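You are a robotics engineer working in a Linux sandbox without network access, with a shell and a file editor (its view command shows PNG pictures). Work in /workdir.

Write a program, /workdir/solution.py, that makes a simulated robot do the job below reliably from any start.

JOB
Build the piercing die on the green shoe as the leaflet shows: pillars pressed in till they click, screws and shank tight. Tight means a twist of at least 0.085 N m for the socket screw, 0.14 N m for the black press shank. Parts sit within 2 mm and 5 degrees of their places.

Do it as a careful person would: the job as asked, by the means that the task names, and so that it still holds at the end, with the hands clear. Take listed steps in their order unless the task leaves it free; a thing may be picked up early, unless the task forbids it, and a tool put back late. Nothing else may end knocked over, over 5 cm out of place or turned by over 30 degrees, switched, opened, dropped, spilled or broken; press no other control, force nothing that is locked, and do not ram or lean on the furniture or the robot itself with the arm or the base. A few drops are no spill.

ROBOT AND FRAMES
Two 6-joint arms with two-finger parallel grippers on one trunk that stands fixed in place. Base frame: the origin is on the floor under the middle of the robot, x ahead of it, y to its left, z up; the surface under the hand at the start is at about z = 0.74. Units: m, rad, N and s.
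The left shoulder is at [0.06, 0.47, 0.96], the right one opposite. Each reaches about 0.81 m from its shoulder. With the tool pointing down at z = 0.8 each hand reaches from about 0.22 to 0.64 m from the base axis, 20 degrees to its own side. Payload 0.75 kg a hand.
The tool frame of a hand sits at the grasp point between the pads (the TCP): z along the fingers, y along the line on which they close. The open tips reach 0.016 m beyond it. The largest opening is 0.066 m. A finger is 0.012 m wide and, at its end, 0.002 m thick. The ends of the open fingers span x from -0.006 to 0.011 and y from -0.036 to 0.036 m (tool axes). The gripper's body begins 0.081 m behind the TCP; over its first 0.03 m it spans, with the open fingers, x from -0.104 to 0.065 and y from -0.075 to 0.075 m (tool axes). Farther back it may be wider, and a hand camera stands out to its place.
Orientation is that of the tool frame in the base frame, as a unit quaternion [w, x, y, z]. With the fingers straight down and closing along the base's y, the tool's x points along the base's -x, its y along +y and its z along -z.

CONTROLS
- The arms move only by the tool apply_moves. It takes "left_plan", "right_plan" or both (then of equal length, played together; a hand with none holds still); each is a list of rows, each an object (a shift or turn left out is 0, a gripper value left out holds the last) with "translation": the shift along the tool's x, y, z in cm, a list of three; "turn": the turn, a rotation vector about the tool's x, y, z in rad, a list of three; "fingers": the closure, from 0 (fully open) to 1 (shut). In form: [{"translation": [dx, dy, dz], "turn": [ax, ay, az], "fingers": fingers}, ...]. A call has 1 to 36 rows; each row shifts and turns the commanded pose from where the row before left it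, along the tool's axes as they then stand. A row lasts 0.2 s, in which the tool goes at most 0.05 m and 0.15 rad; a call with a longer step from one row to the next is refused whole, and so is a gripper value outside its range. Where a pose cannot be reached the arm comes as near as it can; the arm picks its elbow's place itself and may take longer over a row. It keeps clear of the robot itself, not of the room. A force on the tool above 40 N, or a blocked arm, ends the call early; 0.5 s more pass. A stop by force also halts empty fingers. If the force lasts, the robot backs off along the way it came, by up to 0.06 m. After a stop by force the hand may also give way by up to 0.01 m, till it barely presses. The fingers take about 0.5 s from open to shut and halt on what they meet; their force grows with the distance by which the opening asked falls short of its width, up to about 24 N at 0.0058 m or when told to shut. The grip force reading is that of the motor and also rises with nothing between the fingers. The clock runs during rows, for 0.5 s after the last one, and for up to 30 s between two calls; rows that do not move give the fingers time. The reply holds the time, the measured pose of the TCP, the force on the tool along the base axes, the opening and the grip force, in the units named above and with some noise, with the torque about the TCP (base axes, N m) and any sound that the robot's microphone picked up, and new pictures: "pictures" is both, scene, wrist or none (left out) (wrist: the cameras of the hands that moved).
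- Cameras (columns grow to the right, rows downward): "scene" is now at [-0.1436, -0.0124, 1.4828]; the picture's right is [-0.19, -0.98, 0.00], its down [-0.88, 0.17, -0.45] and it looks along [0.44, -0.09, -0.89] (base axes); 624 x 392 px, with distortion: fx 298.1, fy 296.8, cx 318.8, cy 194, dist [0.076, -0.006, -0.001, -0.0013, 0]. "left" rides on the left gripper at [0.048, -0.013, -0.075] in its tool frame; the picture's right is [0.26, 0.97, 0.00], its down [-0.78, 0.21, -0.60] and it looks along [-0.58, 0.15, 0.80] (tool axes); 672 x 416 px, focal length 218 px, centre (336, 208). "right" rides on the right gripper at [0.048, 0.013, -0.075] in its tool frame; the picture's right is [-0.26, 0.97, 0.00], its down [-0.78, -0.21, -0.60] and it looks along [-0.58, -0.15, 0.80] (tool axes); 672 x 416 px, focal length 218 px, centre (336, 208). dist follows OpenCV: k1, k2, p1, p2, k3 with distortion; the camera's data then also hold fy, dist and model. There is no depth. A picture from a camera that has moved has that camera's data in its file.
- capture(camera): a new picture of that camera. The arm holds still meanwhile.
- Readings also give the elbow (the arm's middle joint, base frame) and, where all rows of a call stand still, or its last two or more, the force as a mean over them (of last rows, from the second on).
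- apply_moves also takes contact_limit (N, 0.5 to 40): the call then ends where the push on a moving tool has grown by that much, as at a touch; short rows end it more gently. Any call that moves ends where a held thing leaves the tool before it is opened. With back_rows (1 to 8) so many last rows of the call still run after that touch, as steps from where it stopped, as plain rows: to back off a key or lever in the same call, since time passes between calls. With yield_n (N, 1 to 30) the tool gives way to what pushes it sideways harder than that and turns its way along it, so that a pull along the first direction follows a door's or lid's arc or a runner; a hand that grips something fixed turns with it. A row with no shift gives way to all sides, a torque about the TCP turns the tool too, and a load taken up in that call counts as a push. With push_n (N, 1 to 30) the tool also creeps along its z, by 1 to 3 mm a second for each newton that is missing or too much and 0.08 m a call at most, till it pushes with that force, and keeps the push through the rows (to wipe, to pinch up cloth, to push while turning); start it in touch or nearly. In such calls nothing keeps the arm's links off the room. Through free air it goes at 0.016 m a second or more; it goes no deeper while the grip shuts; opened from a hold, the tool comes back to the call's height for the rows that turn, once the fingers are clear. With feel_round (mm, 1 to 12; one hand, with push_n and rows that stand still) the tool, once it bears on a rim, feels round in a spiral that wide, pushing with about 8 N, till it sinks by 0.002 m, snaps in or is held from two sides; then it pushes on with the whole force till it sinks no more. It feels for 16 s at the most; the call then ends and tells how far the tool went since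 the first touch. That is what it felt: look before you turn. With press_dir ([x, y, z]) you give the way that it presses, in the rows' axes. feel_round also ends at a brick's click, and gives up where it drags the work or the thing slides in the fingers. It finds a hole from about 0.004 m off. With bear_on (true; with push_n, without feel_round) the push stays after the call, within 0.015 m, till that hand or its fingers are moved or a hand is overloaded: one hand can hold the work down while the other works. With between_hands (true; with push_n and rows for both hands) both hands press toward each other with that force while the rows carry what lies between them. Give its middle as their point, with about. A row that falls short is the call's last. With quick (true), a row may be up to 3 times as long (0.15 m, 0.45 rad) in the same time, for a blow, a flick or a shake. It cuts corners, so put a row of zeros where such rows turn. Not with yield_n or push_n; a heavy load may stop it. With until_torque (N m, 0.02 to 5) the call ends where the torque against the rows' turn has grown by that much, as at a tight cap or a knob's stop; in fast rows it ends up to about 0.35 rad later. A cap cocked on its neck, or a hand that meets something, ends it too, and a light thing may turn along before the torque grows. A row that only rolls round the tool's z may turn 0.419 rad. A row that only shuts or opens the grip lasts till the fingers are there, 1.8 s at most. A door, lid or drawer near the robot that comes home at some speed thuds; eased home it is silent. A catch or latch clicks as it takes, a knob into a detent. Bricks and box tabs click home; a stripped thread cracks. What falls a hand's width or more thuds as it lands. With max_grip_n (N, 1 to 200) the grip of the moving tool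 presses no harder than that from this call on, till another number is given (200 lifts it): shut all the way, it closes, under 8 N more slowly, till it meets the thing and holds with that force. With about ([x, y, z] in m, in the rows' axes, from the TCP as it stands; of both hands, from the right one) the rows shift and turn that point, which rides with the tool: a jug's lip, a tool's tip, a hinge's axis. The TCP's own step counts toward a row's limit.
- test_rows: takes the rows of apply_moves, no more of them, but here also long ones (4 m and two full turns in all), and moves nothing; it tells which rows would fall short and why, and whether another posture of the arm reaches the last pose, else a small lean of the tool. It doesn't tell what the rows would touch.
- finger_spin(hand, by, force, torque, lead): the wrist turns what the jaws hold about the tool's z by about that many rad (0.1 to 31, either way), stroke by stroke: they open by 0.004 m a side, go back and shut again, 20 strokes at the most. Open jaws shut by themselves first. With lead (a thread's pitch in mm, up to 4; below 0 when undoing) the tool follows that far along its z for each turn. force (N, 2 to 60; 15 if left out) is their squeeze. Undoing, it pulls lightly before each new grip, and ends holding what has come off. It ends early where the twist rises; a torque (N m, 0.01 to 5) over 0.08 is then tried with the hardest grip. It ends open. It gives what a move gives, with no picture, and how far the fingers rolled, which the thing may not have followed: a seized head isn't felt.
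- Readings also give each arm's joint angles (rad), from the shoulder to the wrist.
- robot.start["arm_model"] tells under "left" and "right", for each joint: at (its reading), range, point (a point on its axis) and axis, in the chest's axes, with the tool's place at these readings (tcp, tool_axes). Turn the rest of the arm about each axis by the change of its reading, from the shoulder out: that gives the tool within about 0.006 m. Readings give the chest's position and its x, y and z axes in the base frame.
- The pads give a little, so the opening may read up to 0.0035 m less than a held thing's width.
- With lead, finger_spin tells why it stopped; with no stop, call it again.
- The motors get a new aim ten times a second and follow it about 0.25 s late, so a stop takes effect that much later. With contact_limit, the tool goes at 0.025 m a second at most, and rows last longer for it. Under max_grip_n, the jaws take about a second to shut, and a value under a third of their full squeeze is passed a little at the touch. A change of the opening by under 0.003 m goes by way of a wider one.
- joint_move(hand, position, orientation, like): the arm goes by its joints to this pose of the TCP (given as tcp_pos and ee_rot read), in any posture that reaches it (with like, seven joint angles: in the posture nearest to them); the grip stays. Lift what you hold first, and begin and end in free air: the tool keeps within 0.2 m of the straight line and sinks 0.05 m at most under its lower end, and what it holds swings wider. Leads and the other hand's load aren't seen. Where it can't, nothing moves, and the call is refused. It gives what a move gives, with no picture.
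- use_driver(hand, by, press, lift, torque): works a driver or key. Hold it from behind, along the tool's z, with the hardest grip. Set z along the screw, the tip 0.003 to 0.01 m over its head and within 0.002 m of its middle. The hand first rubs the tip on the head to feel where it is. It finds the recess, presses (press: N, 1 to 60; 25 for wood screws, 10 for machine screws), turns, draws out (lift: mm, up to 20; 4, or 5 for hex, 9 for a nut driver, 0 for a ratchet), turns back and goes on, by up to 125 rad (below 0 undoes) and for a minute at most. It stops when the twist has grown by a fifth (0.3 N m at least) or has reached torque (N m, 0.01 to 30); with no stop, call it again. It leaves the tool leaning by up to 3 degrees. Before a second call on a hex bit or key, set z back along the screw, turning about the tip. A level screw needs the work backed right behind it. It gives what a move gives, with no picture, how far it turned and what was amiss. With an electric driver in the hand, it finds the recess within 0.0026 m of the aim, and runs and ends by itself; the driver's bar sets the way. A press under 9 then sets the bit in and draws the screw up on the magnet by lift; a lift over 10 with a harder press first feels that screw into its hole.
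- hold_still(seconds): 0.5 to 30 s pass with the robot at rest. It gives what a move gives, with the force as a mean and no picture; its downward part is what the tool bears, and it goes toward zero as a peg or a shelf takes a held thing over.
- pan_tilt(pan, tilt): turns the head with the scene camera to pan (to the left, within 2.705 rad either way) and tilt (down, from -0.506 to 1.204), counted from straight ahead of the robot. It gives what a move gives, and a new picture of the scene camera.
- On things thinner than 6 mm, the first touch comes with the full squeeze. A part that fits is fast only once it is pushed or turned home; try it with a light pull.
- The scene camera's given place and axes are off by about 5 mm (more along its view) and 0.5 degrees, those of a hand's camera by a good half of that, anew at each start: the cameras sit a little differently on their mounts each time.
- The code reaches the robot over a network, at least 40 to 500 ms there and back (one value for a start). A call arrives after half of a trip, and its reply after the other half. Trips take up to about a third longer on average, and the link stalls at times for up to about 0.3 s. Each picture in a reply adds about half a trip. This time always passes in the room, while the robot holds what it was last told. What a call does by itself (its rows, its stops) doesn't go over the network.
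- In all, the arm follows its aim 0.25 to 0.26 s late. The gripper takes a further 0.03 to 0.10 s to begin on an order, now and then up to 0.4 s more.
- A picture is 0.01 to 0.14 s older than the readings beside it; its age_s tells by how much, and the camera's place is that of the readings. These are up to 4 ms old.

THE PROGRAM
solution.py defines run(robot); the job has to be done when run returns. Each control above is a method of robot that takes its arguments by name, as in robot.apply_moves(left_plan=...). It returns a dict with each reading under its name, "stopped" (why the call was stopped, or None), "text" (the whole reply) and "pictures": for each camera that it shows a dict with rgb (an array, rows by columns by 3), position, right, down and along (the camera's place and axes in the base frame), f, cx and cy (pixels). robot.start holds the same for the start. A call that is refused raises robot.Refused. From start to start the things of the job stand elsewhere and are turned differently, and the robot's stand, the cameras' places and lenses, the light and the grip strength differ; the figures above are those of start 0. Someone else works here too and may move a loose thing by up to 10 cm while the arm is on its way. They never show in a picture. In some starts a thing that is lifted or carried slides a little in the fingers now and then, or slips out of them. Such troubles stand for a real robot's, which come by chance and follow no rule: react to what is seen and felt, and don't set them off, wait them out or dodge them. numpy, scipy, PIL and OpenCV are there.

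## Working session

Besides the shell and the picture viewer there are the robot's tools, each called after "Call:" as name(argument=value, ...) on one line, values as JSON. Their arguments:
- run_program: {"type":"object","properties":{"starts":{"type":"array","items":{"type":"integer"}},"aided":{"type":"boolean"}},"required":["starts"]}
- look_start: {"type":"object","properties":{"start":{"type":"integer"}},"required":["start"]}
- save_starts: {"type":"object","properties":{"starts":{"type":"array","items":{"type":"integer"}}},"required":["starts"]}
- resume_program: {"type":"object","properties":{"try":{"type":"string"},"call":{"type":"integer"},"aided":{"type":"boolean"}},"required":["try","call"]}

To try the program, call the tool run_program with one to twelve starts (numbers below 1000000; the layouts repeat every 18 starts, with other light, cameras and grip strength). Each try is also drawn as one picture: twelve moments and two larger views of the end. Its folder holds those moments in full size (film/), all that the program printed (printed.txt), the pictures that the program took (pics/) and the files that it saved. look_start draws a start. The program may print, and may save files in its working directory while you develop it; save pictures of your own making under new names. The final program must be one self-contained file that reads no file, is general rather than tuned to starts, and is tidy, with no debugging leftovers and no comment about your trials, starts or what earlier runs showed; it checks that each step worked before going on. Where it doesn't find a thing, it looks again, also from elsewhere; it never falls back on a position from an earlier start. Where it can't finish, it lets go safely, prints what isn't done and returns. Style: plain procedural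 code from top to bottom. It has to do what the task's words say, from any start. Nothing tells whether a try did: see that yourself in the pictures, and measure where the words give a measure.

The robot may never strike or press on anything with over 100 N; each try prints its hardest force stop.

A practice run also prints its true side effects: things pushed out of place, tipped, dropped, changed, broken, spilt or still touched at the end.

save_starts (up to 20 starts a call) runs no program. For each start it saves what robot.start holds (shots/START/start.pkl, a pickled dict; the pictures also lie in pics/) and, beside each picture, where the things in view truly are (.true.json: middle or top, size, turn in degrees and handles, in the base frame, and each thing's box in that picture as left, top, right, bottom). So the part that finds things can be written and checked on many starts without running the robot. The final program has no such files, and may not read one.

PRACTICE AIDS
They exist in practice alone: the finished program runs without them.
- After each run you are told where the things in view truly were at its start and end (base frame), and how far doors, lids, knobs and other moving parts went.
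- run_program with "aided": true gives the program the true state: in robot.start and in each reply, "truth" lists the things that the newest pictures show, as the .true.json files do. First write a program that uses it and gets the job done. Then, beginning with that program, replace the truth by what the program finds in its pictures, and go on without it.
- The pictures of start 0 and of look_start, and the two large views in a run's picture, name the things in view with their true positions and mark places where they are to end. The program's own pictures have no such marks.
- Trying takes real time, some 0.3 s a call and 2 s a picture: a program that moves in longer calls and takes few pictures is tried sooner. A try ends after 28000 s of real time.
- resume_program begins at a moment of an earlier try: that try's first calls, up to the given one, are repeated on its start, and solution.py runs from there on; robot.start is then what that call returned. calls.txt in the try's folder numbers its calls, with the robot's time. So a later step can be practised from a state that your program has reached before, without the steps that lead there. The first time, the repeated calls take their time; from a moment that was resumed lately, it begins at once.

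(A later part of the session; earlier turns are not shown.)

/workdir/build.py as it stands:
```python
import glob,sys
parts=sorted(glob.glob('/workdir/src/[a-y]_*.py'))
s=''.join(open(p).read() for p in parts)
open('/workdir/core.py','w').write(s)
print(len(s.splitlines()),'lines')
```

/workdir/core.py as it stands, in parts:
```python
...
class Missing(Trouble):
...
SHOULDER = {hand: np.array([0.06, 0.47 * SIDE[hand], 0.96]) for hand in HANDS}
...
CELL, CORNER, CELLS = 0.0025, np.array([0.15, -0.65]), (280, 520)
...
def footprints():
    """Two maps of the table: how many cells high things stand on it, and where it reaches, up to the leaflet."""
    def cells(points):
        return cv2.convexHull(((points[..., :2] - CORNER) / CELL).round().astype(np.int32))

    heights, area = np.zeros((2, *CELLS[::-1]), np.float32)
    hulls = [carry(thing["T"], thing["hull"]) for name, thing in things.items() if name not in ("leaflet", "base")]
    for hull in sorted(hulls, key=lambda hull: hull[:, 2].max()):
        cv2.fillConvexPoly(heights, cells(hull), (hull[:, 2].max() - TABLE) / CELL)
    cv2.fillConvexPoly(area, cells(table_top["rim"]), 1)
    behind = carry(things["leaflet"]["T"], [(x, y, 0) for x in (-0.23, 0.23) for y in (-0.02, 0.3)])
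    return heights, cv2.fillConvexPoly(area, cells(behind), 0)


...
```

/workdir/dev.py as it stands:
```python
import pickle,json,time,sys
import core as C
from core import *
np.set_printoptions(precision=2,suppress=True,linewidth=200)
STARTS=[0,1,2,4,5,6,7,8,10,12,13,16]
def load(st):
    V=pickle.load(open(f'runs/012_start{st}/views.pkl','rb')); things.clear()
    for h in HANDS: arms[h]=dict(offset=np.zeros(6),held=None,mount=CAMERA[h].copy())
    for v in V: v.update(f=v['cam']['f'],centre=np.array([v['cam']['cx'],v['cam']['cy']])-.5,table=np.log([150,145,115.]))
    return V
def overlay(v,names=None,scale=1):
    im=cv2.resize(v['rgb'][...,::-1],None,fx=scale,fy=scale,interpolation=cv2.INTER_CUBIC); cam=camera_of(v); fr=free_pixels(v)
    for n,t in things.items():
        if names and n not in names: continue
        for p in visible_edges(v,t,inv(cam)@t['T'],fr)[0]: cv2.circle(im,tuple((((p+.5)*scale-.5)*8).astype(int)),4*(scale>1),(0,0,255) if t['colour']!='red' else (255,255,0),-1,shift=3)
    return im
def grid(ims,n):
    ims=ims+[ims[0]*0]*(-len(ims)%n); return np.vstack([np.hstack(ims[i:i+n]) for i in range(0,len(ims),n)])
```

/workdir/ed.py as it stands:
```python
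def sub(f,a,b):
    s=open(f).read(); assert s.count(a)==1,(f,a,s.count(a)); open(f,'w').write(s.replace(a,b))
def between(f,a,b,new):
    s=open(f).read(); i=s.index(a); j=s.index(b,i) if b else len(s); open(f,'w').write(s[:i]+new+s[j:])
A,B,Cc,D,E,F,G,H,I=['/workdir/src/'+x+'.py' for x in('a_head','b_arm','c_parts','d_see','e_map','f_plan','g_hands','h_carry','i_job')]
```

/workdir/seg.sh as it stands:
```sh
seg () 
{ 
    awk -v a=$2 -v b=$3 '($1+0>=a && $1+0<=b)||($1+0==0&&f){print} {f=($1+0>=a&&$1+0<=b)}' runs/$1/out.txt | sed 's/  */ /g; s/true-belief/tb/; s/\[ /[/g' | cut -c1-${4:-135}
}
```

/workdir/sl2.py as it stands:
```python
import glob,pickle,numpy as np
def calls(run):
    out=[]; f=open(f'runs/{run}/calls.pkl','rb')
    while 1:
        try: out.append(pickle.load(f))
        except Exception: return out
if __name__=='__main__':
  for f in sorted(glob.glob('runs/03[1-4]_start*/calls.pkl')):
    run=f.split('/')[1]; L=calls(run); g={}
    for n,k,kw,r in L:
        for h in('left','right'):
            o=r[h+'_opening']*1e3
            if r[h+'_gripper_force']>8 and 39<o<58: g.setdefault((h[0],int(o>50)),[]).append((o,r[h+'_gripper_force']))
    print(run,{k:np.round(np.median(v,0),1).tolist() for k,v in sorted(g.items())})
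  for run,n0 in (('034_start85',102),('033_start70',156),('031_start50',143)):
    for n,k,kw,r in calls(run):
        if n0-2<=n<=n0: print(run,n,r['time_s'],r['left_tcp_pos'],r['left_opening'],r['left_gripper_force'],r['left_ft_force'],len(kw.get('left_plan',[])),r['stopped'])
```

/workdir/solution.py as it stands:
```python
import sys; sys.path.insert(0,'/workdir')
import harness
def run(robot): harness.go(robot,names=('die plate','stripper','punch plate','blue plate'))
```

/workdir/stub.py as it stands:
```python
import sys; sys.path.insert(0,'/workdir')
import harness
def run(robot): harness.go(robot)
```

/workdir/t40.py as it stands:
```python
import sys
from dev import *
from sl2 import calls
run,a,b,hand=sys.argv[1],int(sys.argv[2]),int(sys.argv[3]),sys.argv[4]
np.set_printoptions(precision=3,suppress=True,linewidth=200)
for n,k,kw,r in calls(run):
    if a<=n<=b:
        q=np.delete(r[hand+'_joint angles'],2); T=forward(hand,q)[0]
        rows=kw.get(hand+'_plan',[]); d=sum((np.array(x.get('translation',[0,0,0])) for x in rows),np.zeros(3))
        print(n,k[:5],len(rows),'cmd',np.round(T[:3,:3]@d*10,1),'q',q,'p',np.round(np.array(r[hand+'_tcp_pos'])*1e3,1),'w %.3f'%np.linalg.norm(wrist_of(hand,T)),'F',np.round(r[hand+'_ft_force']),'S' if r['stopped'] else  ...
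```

```bash
cd /workdir; . seg.sh; seg 035_start107 97 112 150; python t40.py 035_start107 101 108 left | cut -c1-150; seg 035_start99 219 296 150 | grep -v -E "= (stir|dip|move|trim)"
```

```text
 97 351 found die plate [325. 59. 768.] tilt 1 tb [0.1 -3.4 -0.8] z[0.762, 0.773] tilt 0 yaw 13.0
 97 351 pick_up die plate left c8.8 lean -15
 100 380 fit die plate s0.94 n251 [0.8 -1.2 1.1 0.2 0.2 -0.3] tb [-0.8 -2.2 -1.9] z[0.762, 0.773] tilt 0 yaw 13.0
 104 386 = settle 5.8
 104 386 = holds NO 64.7
die plate did not come between the fingers
 107 390 look_for die plate 0
 107 390 survey 0
101 apply 9 cmd [-10.5  -4.1 -42.3] q [0.874 0.763 1.339 0.335 1.143 0.93 ] p [331.   53.2 793.8] w 0.510 F [-3.  6.  2.] 
102 apply 3 cmd [-1.7  0.5 -3.6] q [0.874 0.763 1.34  0.333 1.14  0.929] p [331.2  52.8 793.7] w 0.509 F [3. 0. 8.] 
103 apply 3 cmd [-0.5  0.3 -0.6] q [0.874 0.766 1.333 0.33  1.148 0.932] p [331.1  52.8 793.9] w 0.511 F [-4.  9.  5.] 
104 apply 3 cmd [-0.5  0.3 -0.4] q [0.874 0.764 1.333 0.332 1.147 0.93 ] p [331.5  52.8 793.8] w 0.511 F [-1.  4. 10.] 
105 apply 3 cmd [ 2.9 -0.1  4.2] q [0.874 0.764 1.333 0.33  1.147 0.93 ] p [331.4  53.1 793.8] w 0.511 F [-7. 11.  3.] 
106 apply 7 cmd [15.4  1.  54.8] q [0.855 0.716 1.286 0.316 1.25  0.944] p [341.3  56.8 831.9] w 0.518 F [-2.  0. -7.] 
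107 joint 0 cmd [0. 0. 0.] q [0.855 0.716 1.286 0.314 1.248 0.944] p [341.6  56.7 832. ] w 0.518 F [ 2. -1. -3.] 
108 apply 36 cmd [-101.5  395.2  226. ] q [-0.007 -0.506  2.112  0.077  1.529 -0.04 ] p [ 268.1  456.3 1042. ] w 0.348 F [ 8. -0.  4.] 
 219 724 found stripper [423. 124. 755.] tilt 9 tb [-0.8 -1.4 1. ] z[0.74, 0.772] tilt 9 yaw -79.0
 219 724 pick_up stripper left c3.7 lean 25
 222 752 fit stripper s0.82 n261 [-0.4 -0.1 0.7 -0. -0. -0.1] tb [-0.4 -1.4 0.3] z[0.74, 0.772] tilt 9 yaw -79.0
 222 752 = settle 2.6
 227 761 draw_out left [422.1 125.1 750.7]
 229 764 held stripper 0.82 [0.2 0.3 0.3 -0.2 -0.1 -0.1] tb [-0.8 -2.3 -0.4] z[0.764, 0.794] tilt 8 yaw -79.0
 229 764 set_down left [0. 0. 33.] True
 232 771 held stripper 0.80 [0. -0.4 -0. 0.1 -0.1 0. ] tb [-1.1 -0.7 -0.8] z[0.804, 0.815] tilt 1 yaw -90.0
 232 771 fit die s1.00 n33 [6.4 -0. 0.2] tb [-7.3 -1.1 11. ] z
 232 771 feed left [354.3 3.1 773. ] 10.5
 241 792 = feed 6.0
 241 792 draw_out left [354.3 3.1 773. ]
 245 799 held stripper 0.75 0.81 0.81 [-0. -0.9 0.1 -0.1 -2.8 -0.2] tb [-1.2 0.3 -0.3] z[0.799, 0.815] tilt 3 yaw -90.0
 245 799 fit die s1.00 n24 [5.5 0. -0.5] tb [-12.8 -1.1 11. 
 245 799 feed left [359.8 3.1 773. ] 10.5
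 260 843 = feed 4.0
 260 843 draw_out left [359.8 3.1 773. ]
 264 850 held stripper 0.76 0.80 0.80 [-0. -0.5 1. -0.1 -4. 0. ] tb [-1.2 -0. -0.1] z[0.798, 0.817] tilt 4 yaw -91.0
 264 850 fit die s0.81 n41 [4.5 -0. -0. ] tb [-17.4 -1. 11. 
 264 850 feed left [364.4 3. 773. ] 10.5
 275 888 = feed 1.8
 279 895 fit die s0.45 n170 s0.35 n196 [0. 0. 0.] tb [-17.4 -0. 11. 
 279 895 fit stripper s0.53 n253 [1.7 0.2 10. 0.2 0.5 0.7] tb [1.9 -9.2 -8. ] z[0.773, 0.786] tilt 1 yaw -91.0
 279 895 = off_seat 10.0
 279 895 pick_up stripper left c0.1 lean 5
 282 901 fit stripper s0.53 n256 [4.1 -3.1 -0.6 -0.1 0.1 -0.8] tb [-2.2 -6.1 -7.4] z[0.773, 0.786] tilt 1 yaw -91.0
 285 906 = settle 3.1
 289 913 = settle 2.3
 290 914 = holds NO 0.0
stripper did not come between the fingers
 293 920 look_for stripper 0
 293 920 survey 0
```

```bash
cd /workdir; python - <<'E'
from ed import *
sub(E,'''    """Two maps of the table: how many cells high things stand on it, and where it reaches, up to the leaflet."""''','''    """Two maps of the table: how many cells high things stand on it, and where a hand could get at a fallen part."""''')
sub(E,'''    heights, area = np.zeros((2, *CELLS[::-1]), np.float32)''','''    heights, area, reach = np.zeros((3, *CELLS[::-1]), np.float32)''')
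sub(E,'''    return heights, cv2.fillConvexPoly(area, cells(behind), 0)''','''    for shoulder in SHOULDER.values():
        cv2.circle(reach, cells(shoulder[None])[0, 0].tolist(), int(0.73 / CELL), 1, -1)
    return heights, cv2.fillConvexPoly(area * reach, cells(behind), 0)''')
E
python build.py; python lost.py '035_start100/lost_723' '035_start100/lost_149'; cp core.py solution.py
```

```text
1909 lines
035_start100/lost_723 punch plate [([327, -11, 816], 33, -73.0)] not seen: punch plate [[0.51, 0.46, 0.38]] 18s
035_start100/lost_149 die plate [([380, 37, 767], 0, -94.0)] err [-0. -3. -0.] tilt 0 yaw -94 [[1.07, 1.01, 0.95, 0.6, 0.46, 0.46]] 18s
```

Call:
run_program(starts=[109,113])

```text
start 109: the program ran to its end; ended at 1551 s after 684 calls; force stops 0; side effects: none; picture: runs/036_start109/film.png
truly, at the start (base frame, m): bright die plate middle [0.311, 0.238, 0.765], turned -71.0 degrees; black stripper plate middle [0.406, 0.271, 0.765], turned -71.0 degrees; red die spring middle [0.612, 0.039, 0.763], turned 58.0 degrees; red die spring middle [0.319, 0.11, 0.763], turned 152.0 degrees; piercing punch middle [0.569, 0.27, 0.777], turned -75.0 degrees; piercing punch middle [0.578, 0.236, 0.777], turned -75.0 degrees; piercing punch middle [0.587, 0.201, 0.777], turned -75.0 degrees; grey punch plate middle [0.316, -0.304, 0.765], turned -78.0 degrees; blue pressure plate middle [0.404, -0.285, 0.765], turned -78.0 degrees; guide pillar middle [0.543, 0.367, 0.819], turned -75.0 degrees; socket screw middle [0.328, -0.07, 0.757], turned -177.0 degrees; guide pillar middle [0.557, 0.314, 0.819], turned -75.0 degrees; socket screw middle [0.47, 0.152, 0.757], turned 99.0 degrees; black press shank middle [0.298, -0.16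, 0.765], turned -83.0 degrees; plate rest middle [0.359, 0.254, 0.75], turned -71.0 degrees; drilled block middle [0.569, 0.27, 0.76], turned -75.0 degrees
truly, at the end (base frame, m): bright die plate middle [0.477, 0.005, 0.767], turned -97.0 degrees; black stripper plate middle [0.477, 0.005, 0.778], turned -97.0 degrees; red die spring middle [0.468, -0.077, 0.789], turned 80.0 degrees; red die spring middle [0.487, 0.087, 0.789], turned 152.0 degrees; piercing punch middle [0.479, 0.022, 0.805], turned -112.0 degrees; piercing punch middle [0.475, -0.011, 0.805], turned -110.0 degrees; piercing punch middle [0.482, 0.054, 0.805], turned -5.0 degrees; grey punch plate middle [0.477, 0.005, 0.817], turned 83.0 degrees; blue pressure plate middle [0.477, 0.005, 0.837], turned -97.0 degrees; guide pillar middle [0.468, -0.077, 0.8], turned -99.0 degrees; guide pillar middle [0.487, 0.088, 0.8], turned -112.0 degrees; socket screw middle [0.505, 0.059, 0.772], turned 63.0 degrees; black press shank middle [0.477, 0.005, 0.858], turned -126.0 degrees; plate rest middle [0.36, -0.295, 0.75], turned -78.0 degrees; plate rest middle [0.359, 0.254, 0.75], turned -71.0 degrees; orange hex key middle [0.603, -0.315, 0.809], turned -76.0 degrees
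The die is built.

start 113: the program ran to its end; ended at 1709 s after 743 calls; force stops 0; side effects: none; picture: runs/036_start113/film.png
truly, at the start (base frame, m): bright die plate middle [0.368, 0.226, 0.765], turned -117.0 degrees; black stripper plate middle [0.457, 0.181, 0.765], turned -117.0 degrees; red die spring middle [0.317, -0.245, 0.763], turned 165.0 degrees; red die spring middle [0.402, -0.109, 0.763], turned -48.0 degrees; piercing punch middle [0.605, 0.261, 0.777], turned -62.0 degrees; piercing punch middle [0.622, 0.229, 0.777], turned -62.0 degrees; grey punch plate middle [0.404, -0.266, 0.765], turned -103.0 degrees; blue pressure plate middle [0.491, -0.287, 0.765], turned -103.0 degrees; guide pillar middle [0.559, 0.349, 0.819], turned -62.0 degrees; guide pillar middle [0.584, 0.301, 0.819], turned -62.0 degrees; socket screw middle [0.684, -0.156, 0.757], turned 168.0 degrees; black press shank middle [0.701, -0.324, 0.765], turned -41.0 degrees; steel wire length middle [0.456, 0.855, 0.766], turned -90.0 degrees; wire rest middle [0.456, 0.855, 0.753], turned -90.0 degrees; plate rest middle [0.447, -0.276, 0.75], turned -103.0 degrees; green die shoe middle [0.549, -0.05, 0.762], turned -90.0 degrees
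truly, at the end (base frame, m): bright die plate middle [0.528, -0.028, 0.767], turned -91.0 degrees; black stripper plate middle [0.528, -0.028, 0.778], turned -91.0 degrees; red die spring middle [0.527, -0.11, 0.789], turned 176.0 degrees; red die spring middle [0.529, 0.055, 0.789], turned 47.0 degrees; piercing punch middle [0.527, -0.076, 0.805], turned -102.0 degrees; piercing punch middle [0.527, -0.044, 0.805], turned -96.0 degrees; piercing punch middle [0.528, -0.011, 0.805], turned -95.0 degrees; piercing punch middle [0.529, 0.021, 0.805], turned -11.0 degrees; grey punch plate middle [0.528, -0.028, 0.817], turned -91.0 degrees; blue pressure plate middle [0.528, -0.028, 0.837], turned -91.0 degrees; guide pillar middle [0.529, 0.055, 0.8], turned -103.0 degrees; socket screw middle [0.55, 0.029, 0.772], turned 44.0 degrees; guide pillar middle [0.527, -0.111, 0.8], turned -171.0 degrees; black press shank middle [0.528, -0.028, 0.858], turned 4.0 degrees; plate rest middle [0.447, -0.276, 0.75], turned -103.0 degrees; orange hex key middle [0.614, -0.39, 0.809], turned -90.0 degrees
The die is built.
```

View /workdir/runs/036_start113/film.png

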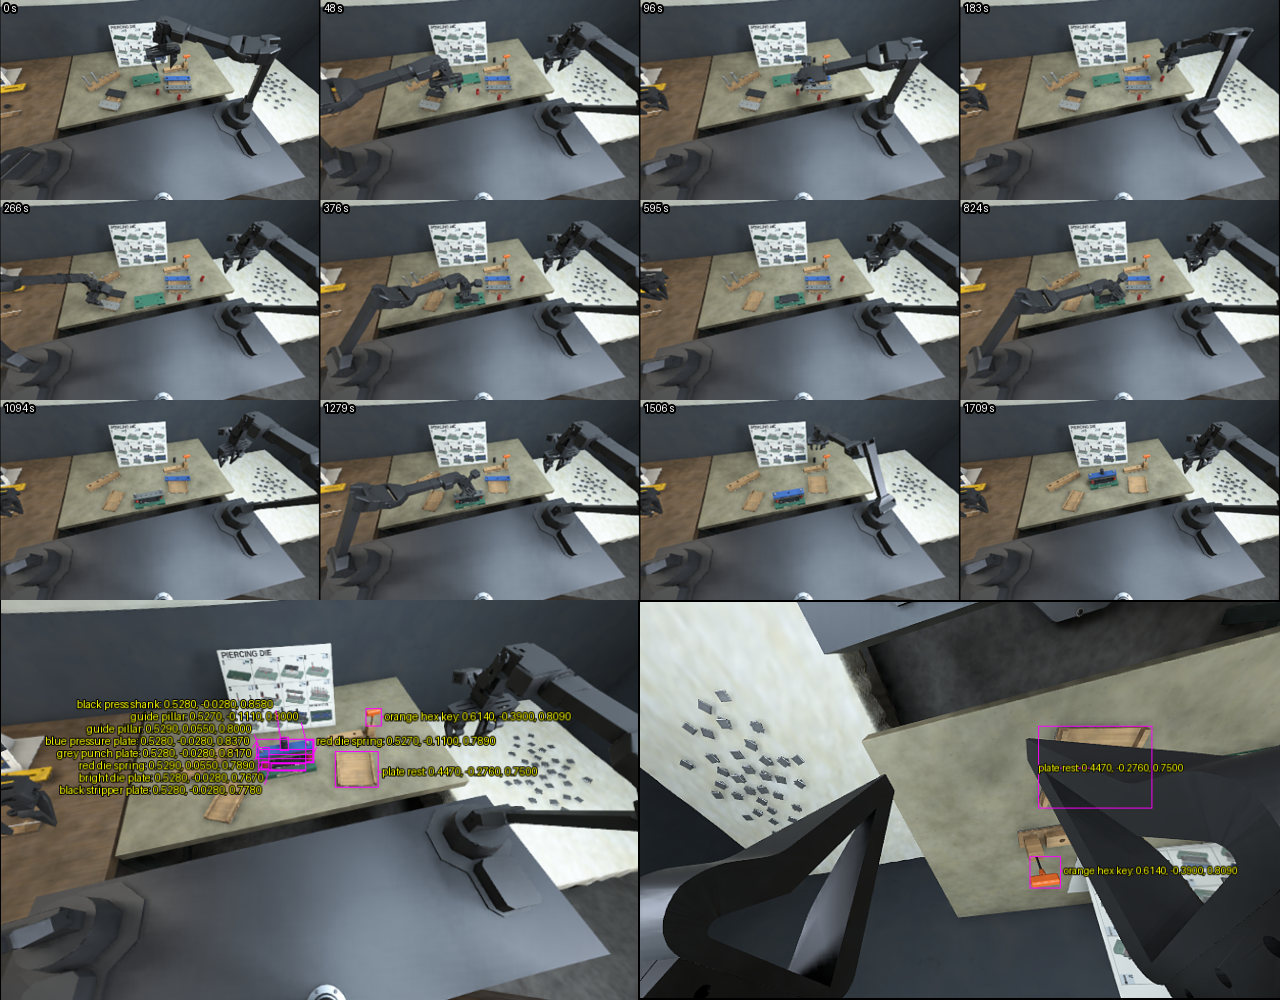

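```bash
cd /workdir; cp core.py v/core_036.py; ls runs/036_start113; cat tq.py
```

```text
calls.txt
film
film.png
pics
printed.txt
solution.py
import sys,glob,re
for d in sorted(glob.glob(f'runs/{sys.argv[1]}_start*')):
    cur=None
    for l in open(d+'/out.txt'):
        if re.search(r'\d  +screw_down',l): print(d[5:],l.split()[0],' '.join(l.split()[2:5]))
        if re.search(r'\d +tighten',l): cur=[]
        m=re.search(r'roll (\S+) \[(.*?)\].*tz(\S+) o(\S+)',l)
        if m and cur is not None: cur.append('%02.0f/%s'%(float(m.group(3))*100,m.group(4)[-3:].replace('.','')))
        if '= tighten' in l: print('   ',' '.join(cur),l.split()[-1][0]); cur=None
```

```bash
cd /workdir; ls -l --time-style=full-iso runs/036_start109 runs/036_start113 | cut -c24-; ls -l --time-style=full-iso runs/036_start109/pics | head -4; ps aux --sort=-%cpu | head -5
```

```text
t   16513 1970-01-01 00:00:00.000000000 +0000 calls.txt
t    4096 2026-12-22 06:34:01.355080157 +0000 film
t 1425220 1970-01-01 00:00:00.000000000 +0000 film.png
t   12288 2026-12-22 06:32:51.304734537 +0000 pics
t      18 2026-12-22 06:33:08.220620629 +0000 printed.txt
t   90885 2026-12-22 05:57:29.611924188 +0000 solution.py



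t   18008 1970-01-01 00:00:00.000000000 +0000 calls.txt
t    4096 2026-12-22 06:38:43.511089881 +0000 film
t 1504842 1970-01-01 00:00:00.000000000 +0000 film.png
t   12288 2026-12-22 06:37:31.532171569 +0000 pics
t      18 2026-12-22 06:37:48.831087996 +0000 printed.txt
t   90885 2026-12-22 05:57:29.288588324 +0000 solution.py
total 35908
-rw-r--r-- 1 agent agent    196 1970-01-01 00:00:00.000000000 +0000 000_left.json
-rw-r--r-- 1 agent agent 341210 1970-01-01 00:00:00.000000000 +0000 000_left.png
-rw-r--r-- 1 agent agent    201 1970-01-01 00:00:00.000000000 +0000 000_right.json
USER       PID %CPU %MEM    VSZ   RSS TTY      STAT START   TIME COMMAND
root      8912  0.7  0.0      0     0 ?        I    04:13   1:06 [kdamond.0]
root         1  0.6  0.3  69992 14552 ?        S<Ll Dec21   4:24 /process_api --firecracker-init --addr 0.0.0.0:2024 --max-ws-buffer-size 32768 --block-local-connections --log-vsock-port 5002 --control-vsock-port 5001 --listen-vsock-port 2024 --tcp-readiness-only --auth-required
root     10212  0.2  0.0      0     0 ?        I    06:38   0:00 [kworker/0:2-virtio_vsock]
```

```bash
cd /workdir; python tq.py 035 | cut -c1-200 | awk 'length($0)>0' | grep -v " F$" | head -110
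```

```text
035_start100 408 screw_down screw 1
    -1/88 07/88 05/87 05/87 06/87 06/87 11/87 08/88 11/88 11/88 16/87 11/87 17/88 09/86 09/87 08/91 -1/90 05/87 09/87 17/91 T
    03/85 06/85 18/89 T
035_start100 486 screw_down screw 2
    -2/85 00/85 03/84 09/84 03/84 05/84 09/84 15/84 14/84 16/86 17/88 T
    06/78 18/78 19/83 T
035_start101 216 screw_down screw 2
    02/85 07/85 04/85 05/85 06/85 02/76 06/76 09/76 08/76 08/76 11/76 12/76 09/76 23/76 17/77 22/85 T
    -1/81 16/76 24/81 T
035_start101 309 screw_down screw 1
    -4/88 09/88 10/87 10/87 09/87 06/87 10/87 11/87 -4/79 10/76 14/76 -1/76 08/76 14/75 13/75 23/76 24/85 T
    -6/81 20/76 30/80 T
035_start104 299 screw_down screw 1
    -1/74 -1/74 07/74 02/74 08/74 07/74 08/74 12/74 14/75 16/75 27/79 T
    -2/84 03/80 22/75 27/81 T
035_start104 384 screw_down screw 2
    -2/84 11/84 -1/84 11/84 12/84 05/84 08/84 13/84 02/84 10/84 16/83 21/83 12/84 15/91 T
    02/83 22/82 22/85 T
035_start107 320 screw_down screw 2
    04/83 02/83 05/83 14/83 12/83 15/83 14/87 19/90 T
    02/82 20/83 26/87 T
035_start107 469 screw_down screw 1
    04/85 08/86 -1/74 07/74 02/74 04/74 07/74 13/77 09/78 07/78 08/78 07/76 11/76 15/76 15/76 18/77 08/87 T
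    -1/83 19/83 25/88 T
035_start107 1106 screw_down shank [
    -4/39 42/38 27/38 T
    02/38 15/39 42/39 15/39 38/39 17/39 36/39 18/42 T
035_start90 331 screw_down screw 1
    -2/84 05/84 05/84 07/84 06/84 05/84 09/84 06/84 06/84 09/84 10/84 10/85 05/81 20/80 12/80 21/81 18/85 T
    -5/86 12/83 24/86 19/87 T
035_start90 425 screw_down screw 2
    -3/88 07/88 07/87 08/87 15/87 09/87 11/87 -1/87 05/87 05/87 07/87 12/87 17/83 15/83 13/90 T
    04/87 16/86 15/87 18/88 10/88 04/85 04/82 17/83 21/86 T
035_start91 249 screw_down screw 1
    02/76 04/76 14/76 08/76 09/76 09/76 12/76 04/76 12/76 05/76 15/76 20/77 20/84 T
    -3/76 21/75 24/82 T
035_start91 333 screw_down screw 2
    01/79 07/78 06/77 08/76 10/76 12/76 08/76 03/76 12/76 15/76 23/76 29/77 T
    02/87 15/85 21/84 21/87 T
035_start91 749 screw_down shank [
    09/38 57/40 35/40 T
    01/41 26/42 53/39 T
035_start93 244 screw_down screw 1
    00/88 05/87 07/77 08/76 08/76 07/76 03/76 08/76 09/76 05/76 06/76 09/76 08/76 10/77 14/79 17/84 T
    -4/79 22/79 20/80 18/86 T
035_start93 325 screw_down screw 2
    -2/83 06/83 12/83 10/83 09/83 08/83 08/83 07/82 15/82 12/82 15/83 14/89 05/90 04/89 08/84 12/84 09/86 12/87 -5/86 11/83 18/83 18/87 T
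    03/82 14/82 19/87 T
035_start93 780 screw_down shank [
    -1/41 48/41 24/41 43/38 21/39 47/39 28/41 T
    -1/43 34/43 32/44 T
035_start96 303 screw_down screw 2
    -5/85 08/77 03/76 05/76 02/76 09/76 07/76 03/76 08/76 08/77 18/80 T
    -7/87 09/82 15/82 11/88 15/89 08/88 04/83 21/81 15/86 T
035_start96 388 screw_down screw 1
    00/82 13/83 04/83 11/83 15/83 13/82 13/82 17/82 17/82 12/82 21/83 27/88 T
    -2/84 12/85 20/86 21/87 06/88 T
035_start96 914 screw_down shank [
    03/39 31/39 30/42 T
    01/38 32/43 T
035_start97 278 screw_down screw 2
    -3/86 03/79 06/78 00/78 05/77 -1/77 06/77 04/77 09/77 10/77 07/77 06/77 05/77 15/77 17/78 17/80 16/87 T
    01/76 22/81 T
035_start97 365 screw_down screw 1
    01/84 10/84 12/83 12/83 07/83 13/83 12/83 11/83 13/83 14/83 17/83 17/84 10/90 T
    02/86 12/86 18/87 14/88 06/89 00/88 06/86 06/87 23/88 14/89 03/87 14/85 17/85 19/91 T
```

```bash
cd /workdir; cat > t47.py <<'E'
import glob,re,numpy as np
for d in sorted(glob.glob('runs/035_start*')):
    back=[];fw=[];name=None; last=None; T=[]; intight=False; first=[]
    for l in open(d+'/out.txt'):
        if re.search(r'\d  +screw_down',l): name=l.split()[3]; prev=None; nT=0
        if re.search(r'\d +tighten',l): intight=True; cur=[]
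        if '= tighten' in l:
            intight=False
            if name=='screw' and l.split()[-1]=='True':
                nT+=1
                if nT==2: T.append(cur[1:])
        m=re.search(r'roll (\S+) \[(.*?)\].*tz(\S+) o(\S+)',l)
        if m and name=='screw':
            tz,o=float(m.group(3)),float(m.group(4))
            if intight: cur.append(tz)
            elif o>14: back.append(tz)
            else: fw.append(tz)
    if back: print(d[5:],'air back %.3f (sd %.3f n%d)'%(np.mean(back),np.std(back),len(back)),'free run %.3f (sd %.3f)'%(np.mean(fw),np.std(fw)),'2nd tighten',[np.round(np.mean(t[-2:]),2) for t in T])
E
python t47.py
```

```text
035_start100 air back -0.016 (sd 0.043 n16) free run -0.007 (sd 0.034) 2nd tighten [np.float64(0.12), np.float64(0.18)]
035_start101 air back -0.021 (sd 0.041 n16) free run 0.036 (sd 0.022) 2nd tighten [np.float64(0.2), np.float64(0.25)]
035_start104 air back -0.024 (sd 0.031 n16) free run 0.008 (sd 0.038) 2nd tighten [np.float64(0.24), np.float64(0.22)]
035_start107 air back 0.004 (sd 0.034 n16) free run 0.021 (sd 0.043) 2nd tighten [np.float64(0.23), np.float64(0.22)]
035_start90 air back -0.004 (sd 0.038 n16) free run 0.023 (sd 0.030) 2nd tighten [np.float64(0.22), np.float64(0.19)]
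035_start91 air back -0.023 (sd 0.040 n16) free run 0.024 (sd 0.046) 2nd tighten [np.float64(0.22), np.float64(0.21)]
035_start93 air back -0.010 (sd 0.038 n16) free run 0.008 (sd 0.039) 2nd tighten [np.float64(0.19), np.float64(0.16)]
035_start96 air back -0.009 (sd 0.035 n16) free run -0.004 (sd 0.043) 2nd tighten [np.float64(0.18), np.float64(0.14)]
035_start97 air back -0.015 (sd 0.035 n16) free run 0.025 (sd 0.034) 2nd tighten [np.float64(0.22), np.float64(0.18)]
```

```bash
cd /workdir; grep -l "no longer" runs/0[23]*/out.txt | while read f; do echo "$f $(grep -c DROP $f) $(grep 'no longer' $f | sort | uniq -c | tr '\n' ';') first: $(grep -m1 -o 'pick_up [a-z]* [a-z0-9]*' $f)"; done; ls -d runs/0[23]*_start* | sed 's/.*start//' | sort -n | uniq | wc -l
```

```text
runs/034_start0/out.txt 0       1 spring 1 is no longer where it was; first: pick_up spring 1
runs/034_start12/out.txt 0       1 spring 1 is no longer where it was; first: pick_up spring 2
runs/034_start78/out.txt 0       1 spring 1 is no longer where it was; first: pick_up spring 1
runs/035_start96/out.txt 4       1 spring 1 is no longer where it was; first: pick_up spring 1
runs/035_start97/out.txt 4       1 shank is no longer where it was; first: pick_up spring 1
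45
```

```bash
cd /workdir; cp stub.py solution.py
```

```text
(no output)
```

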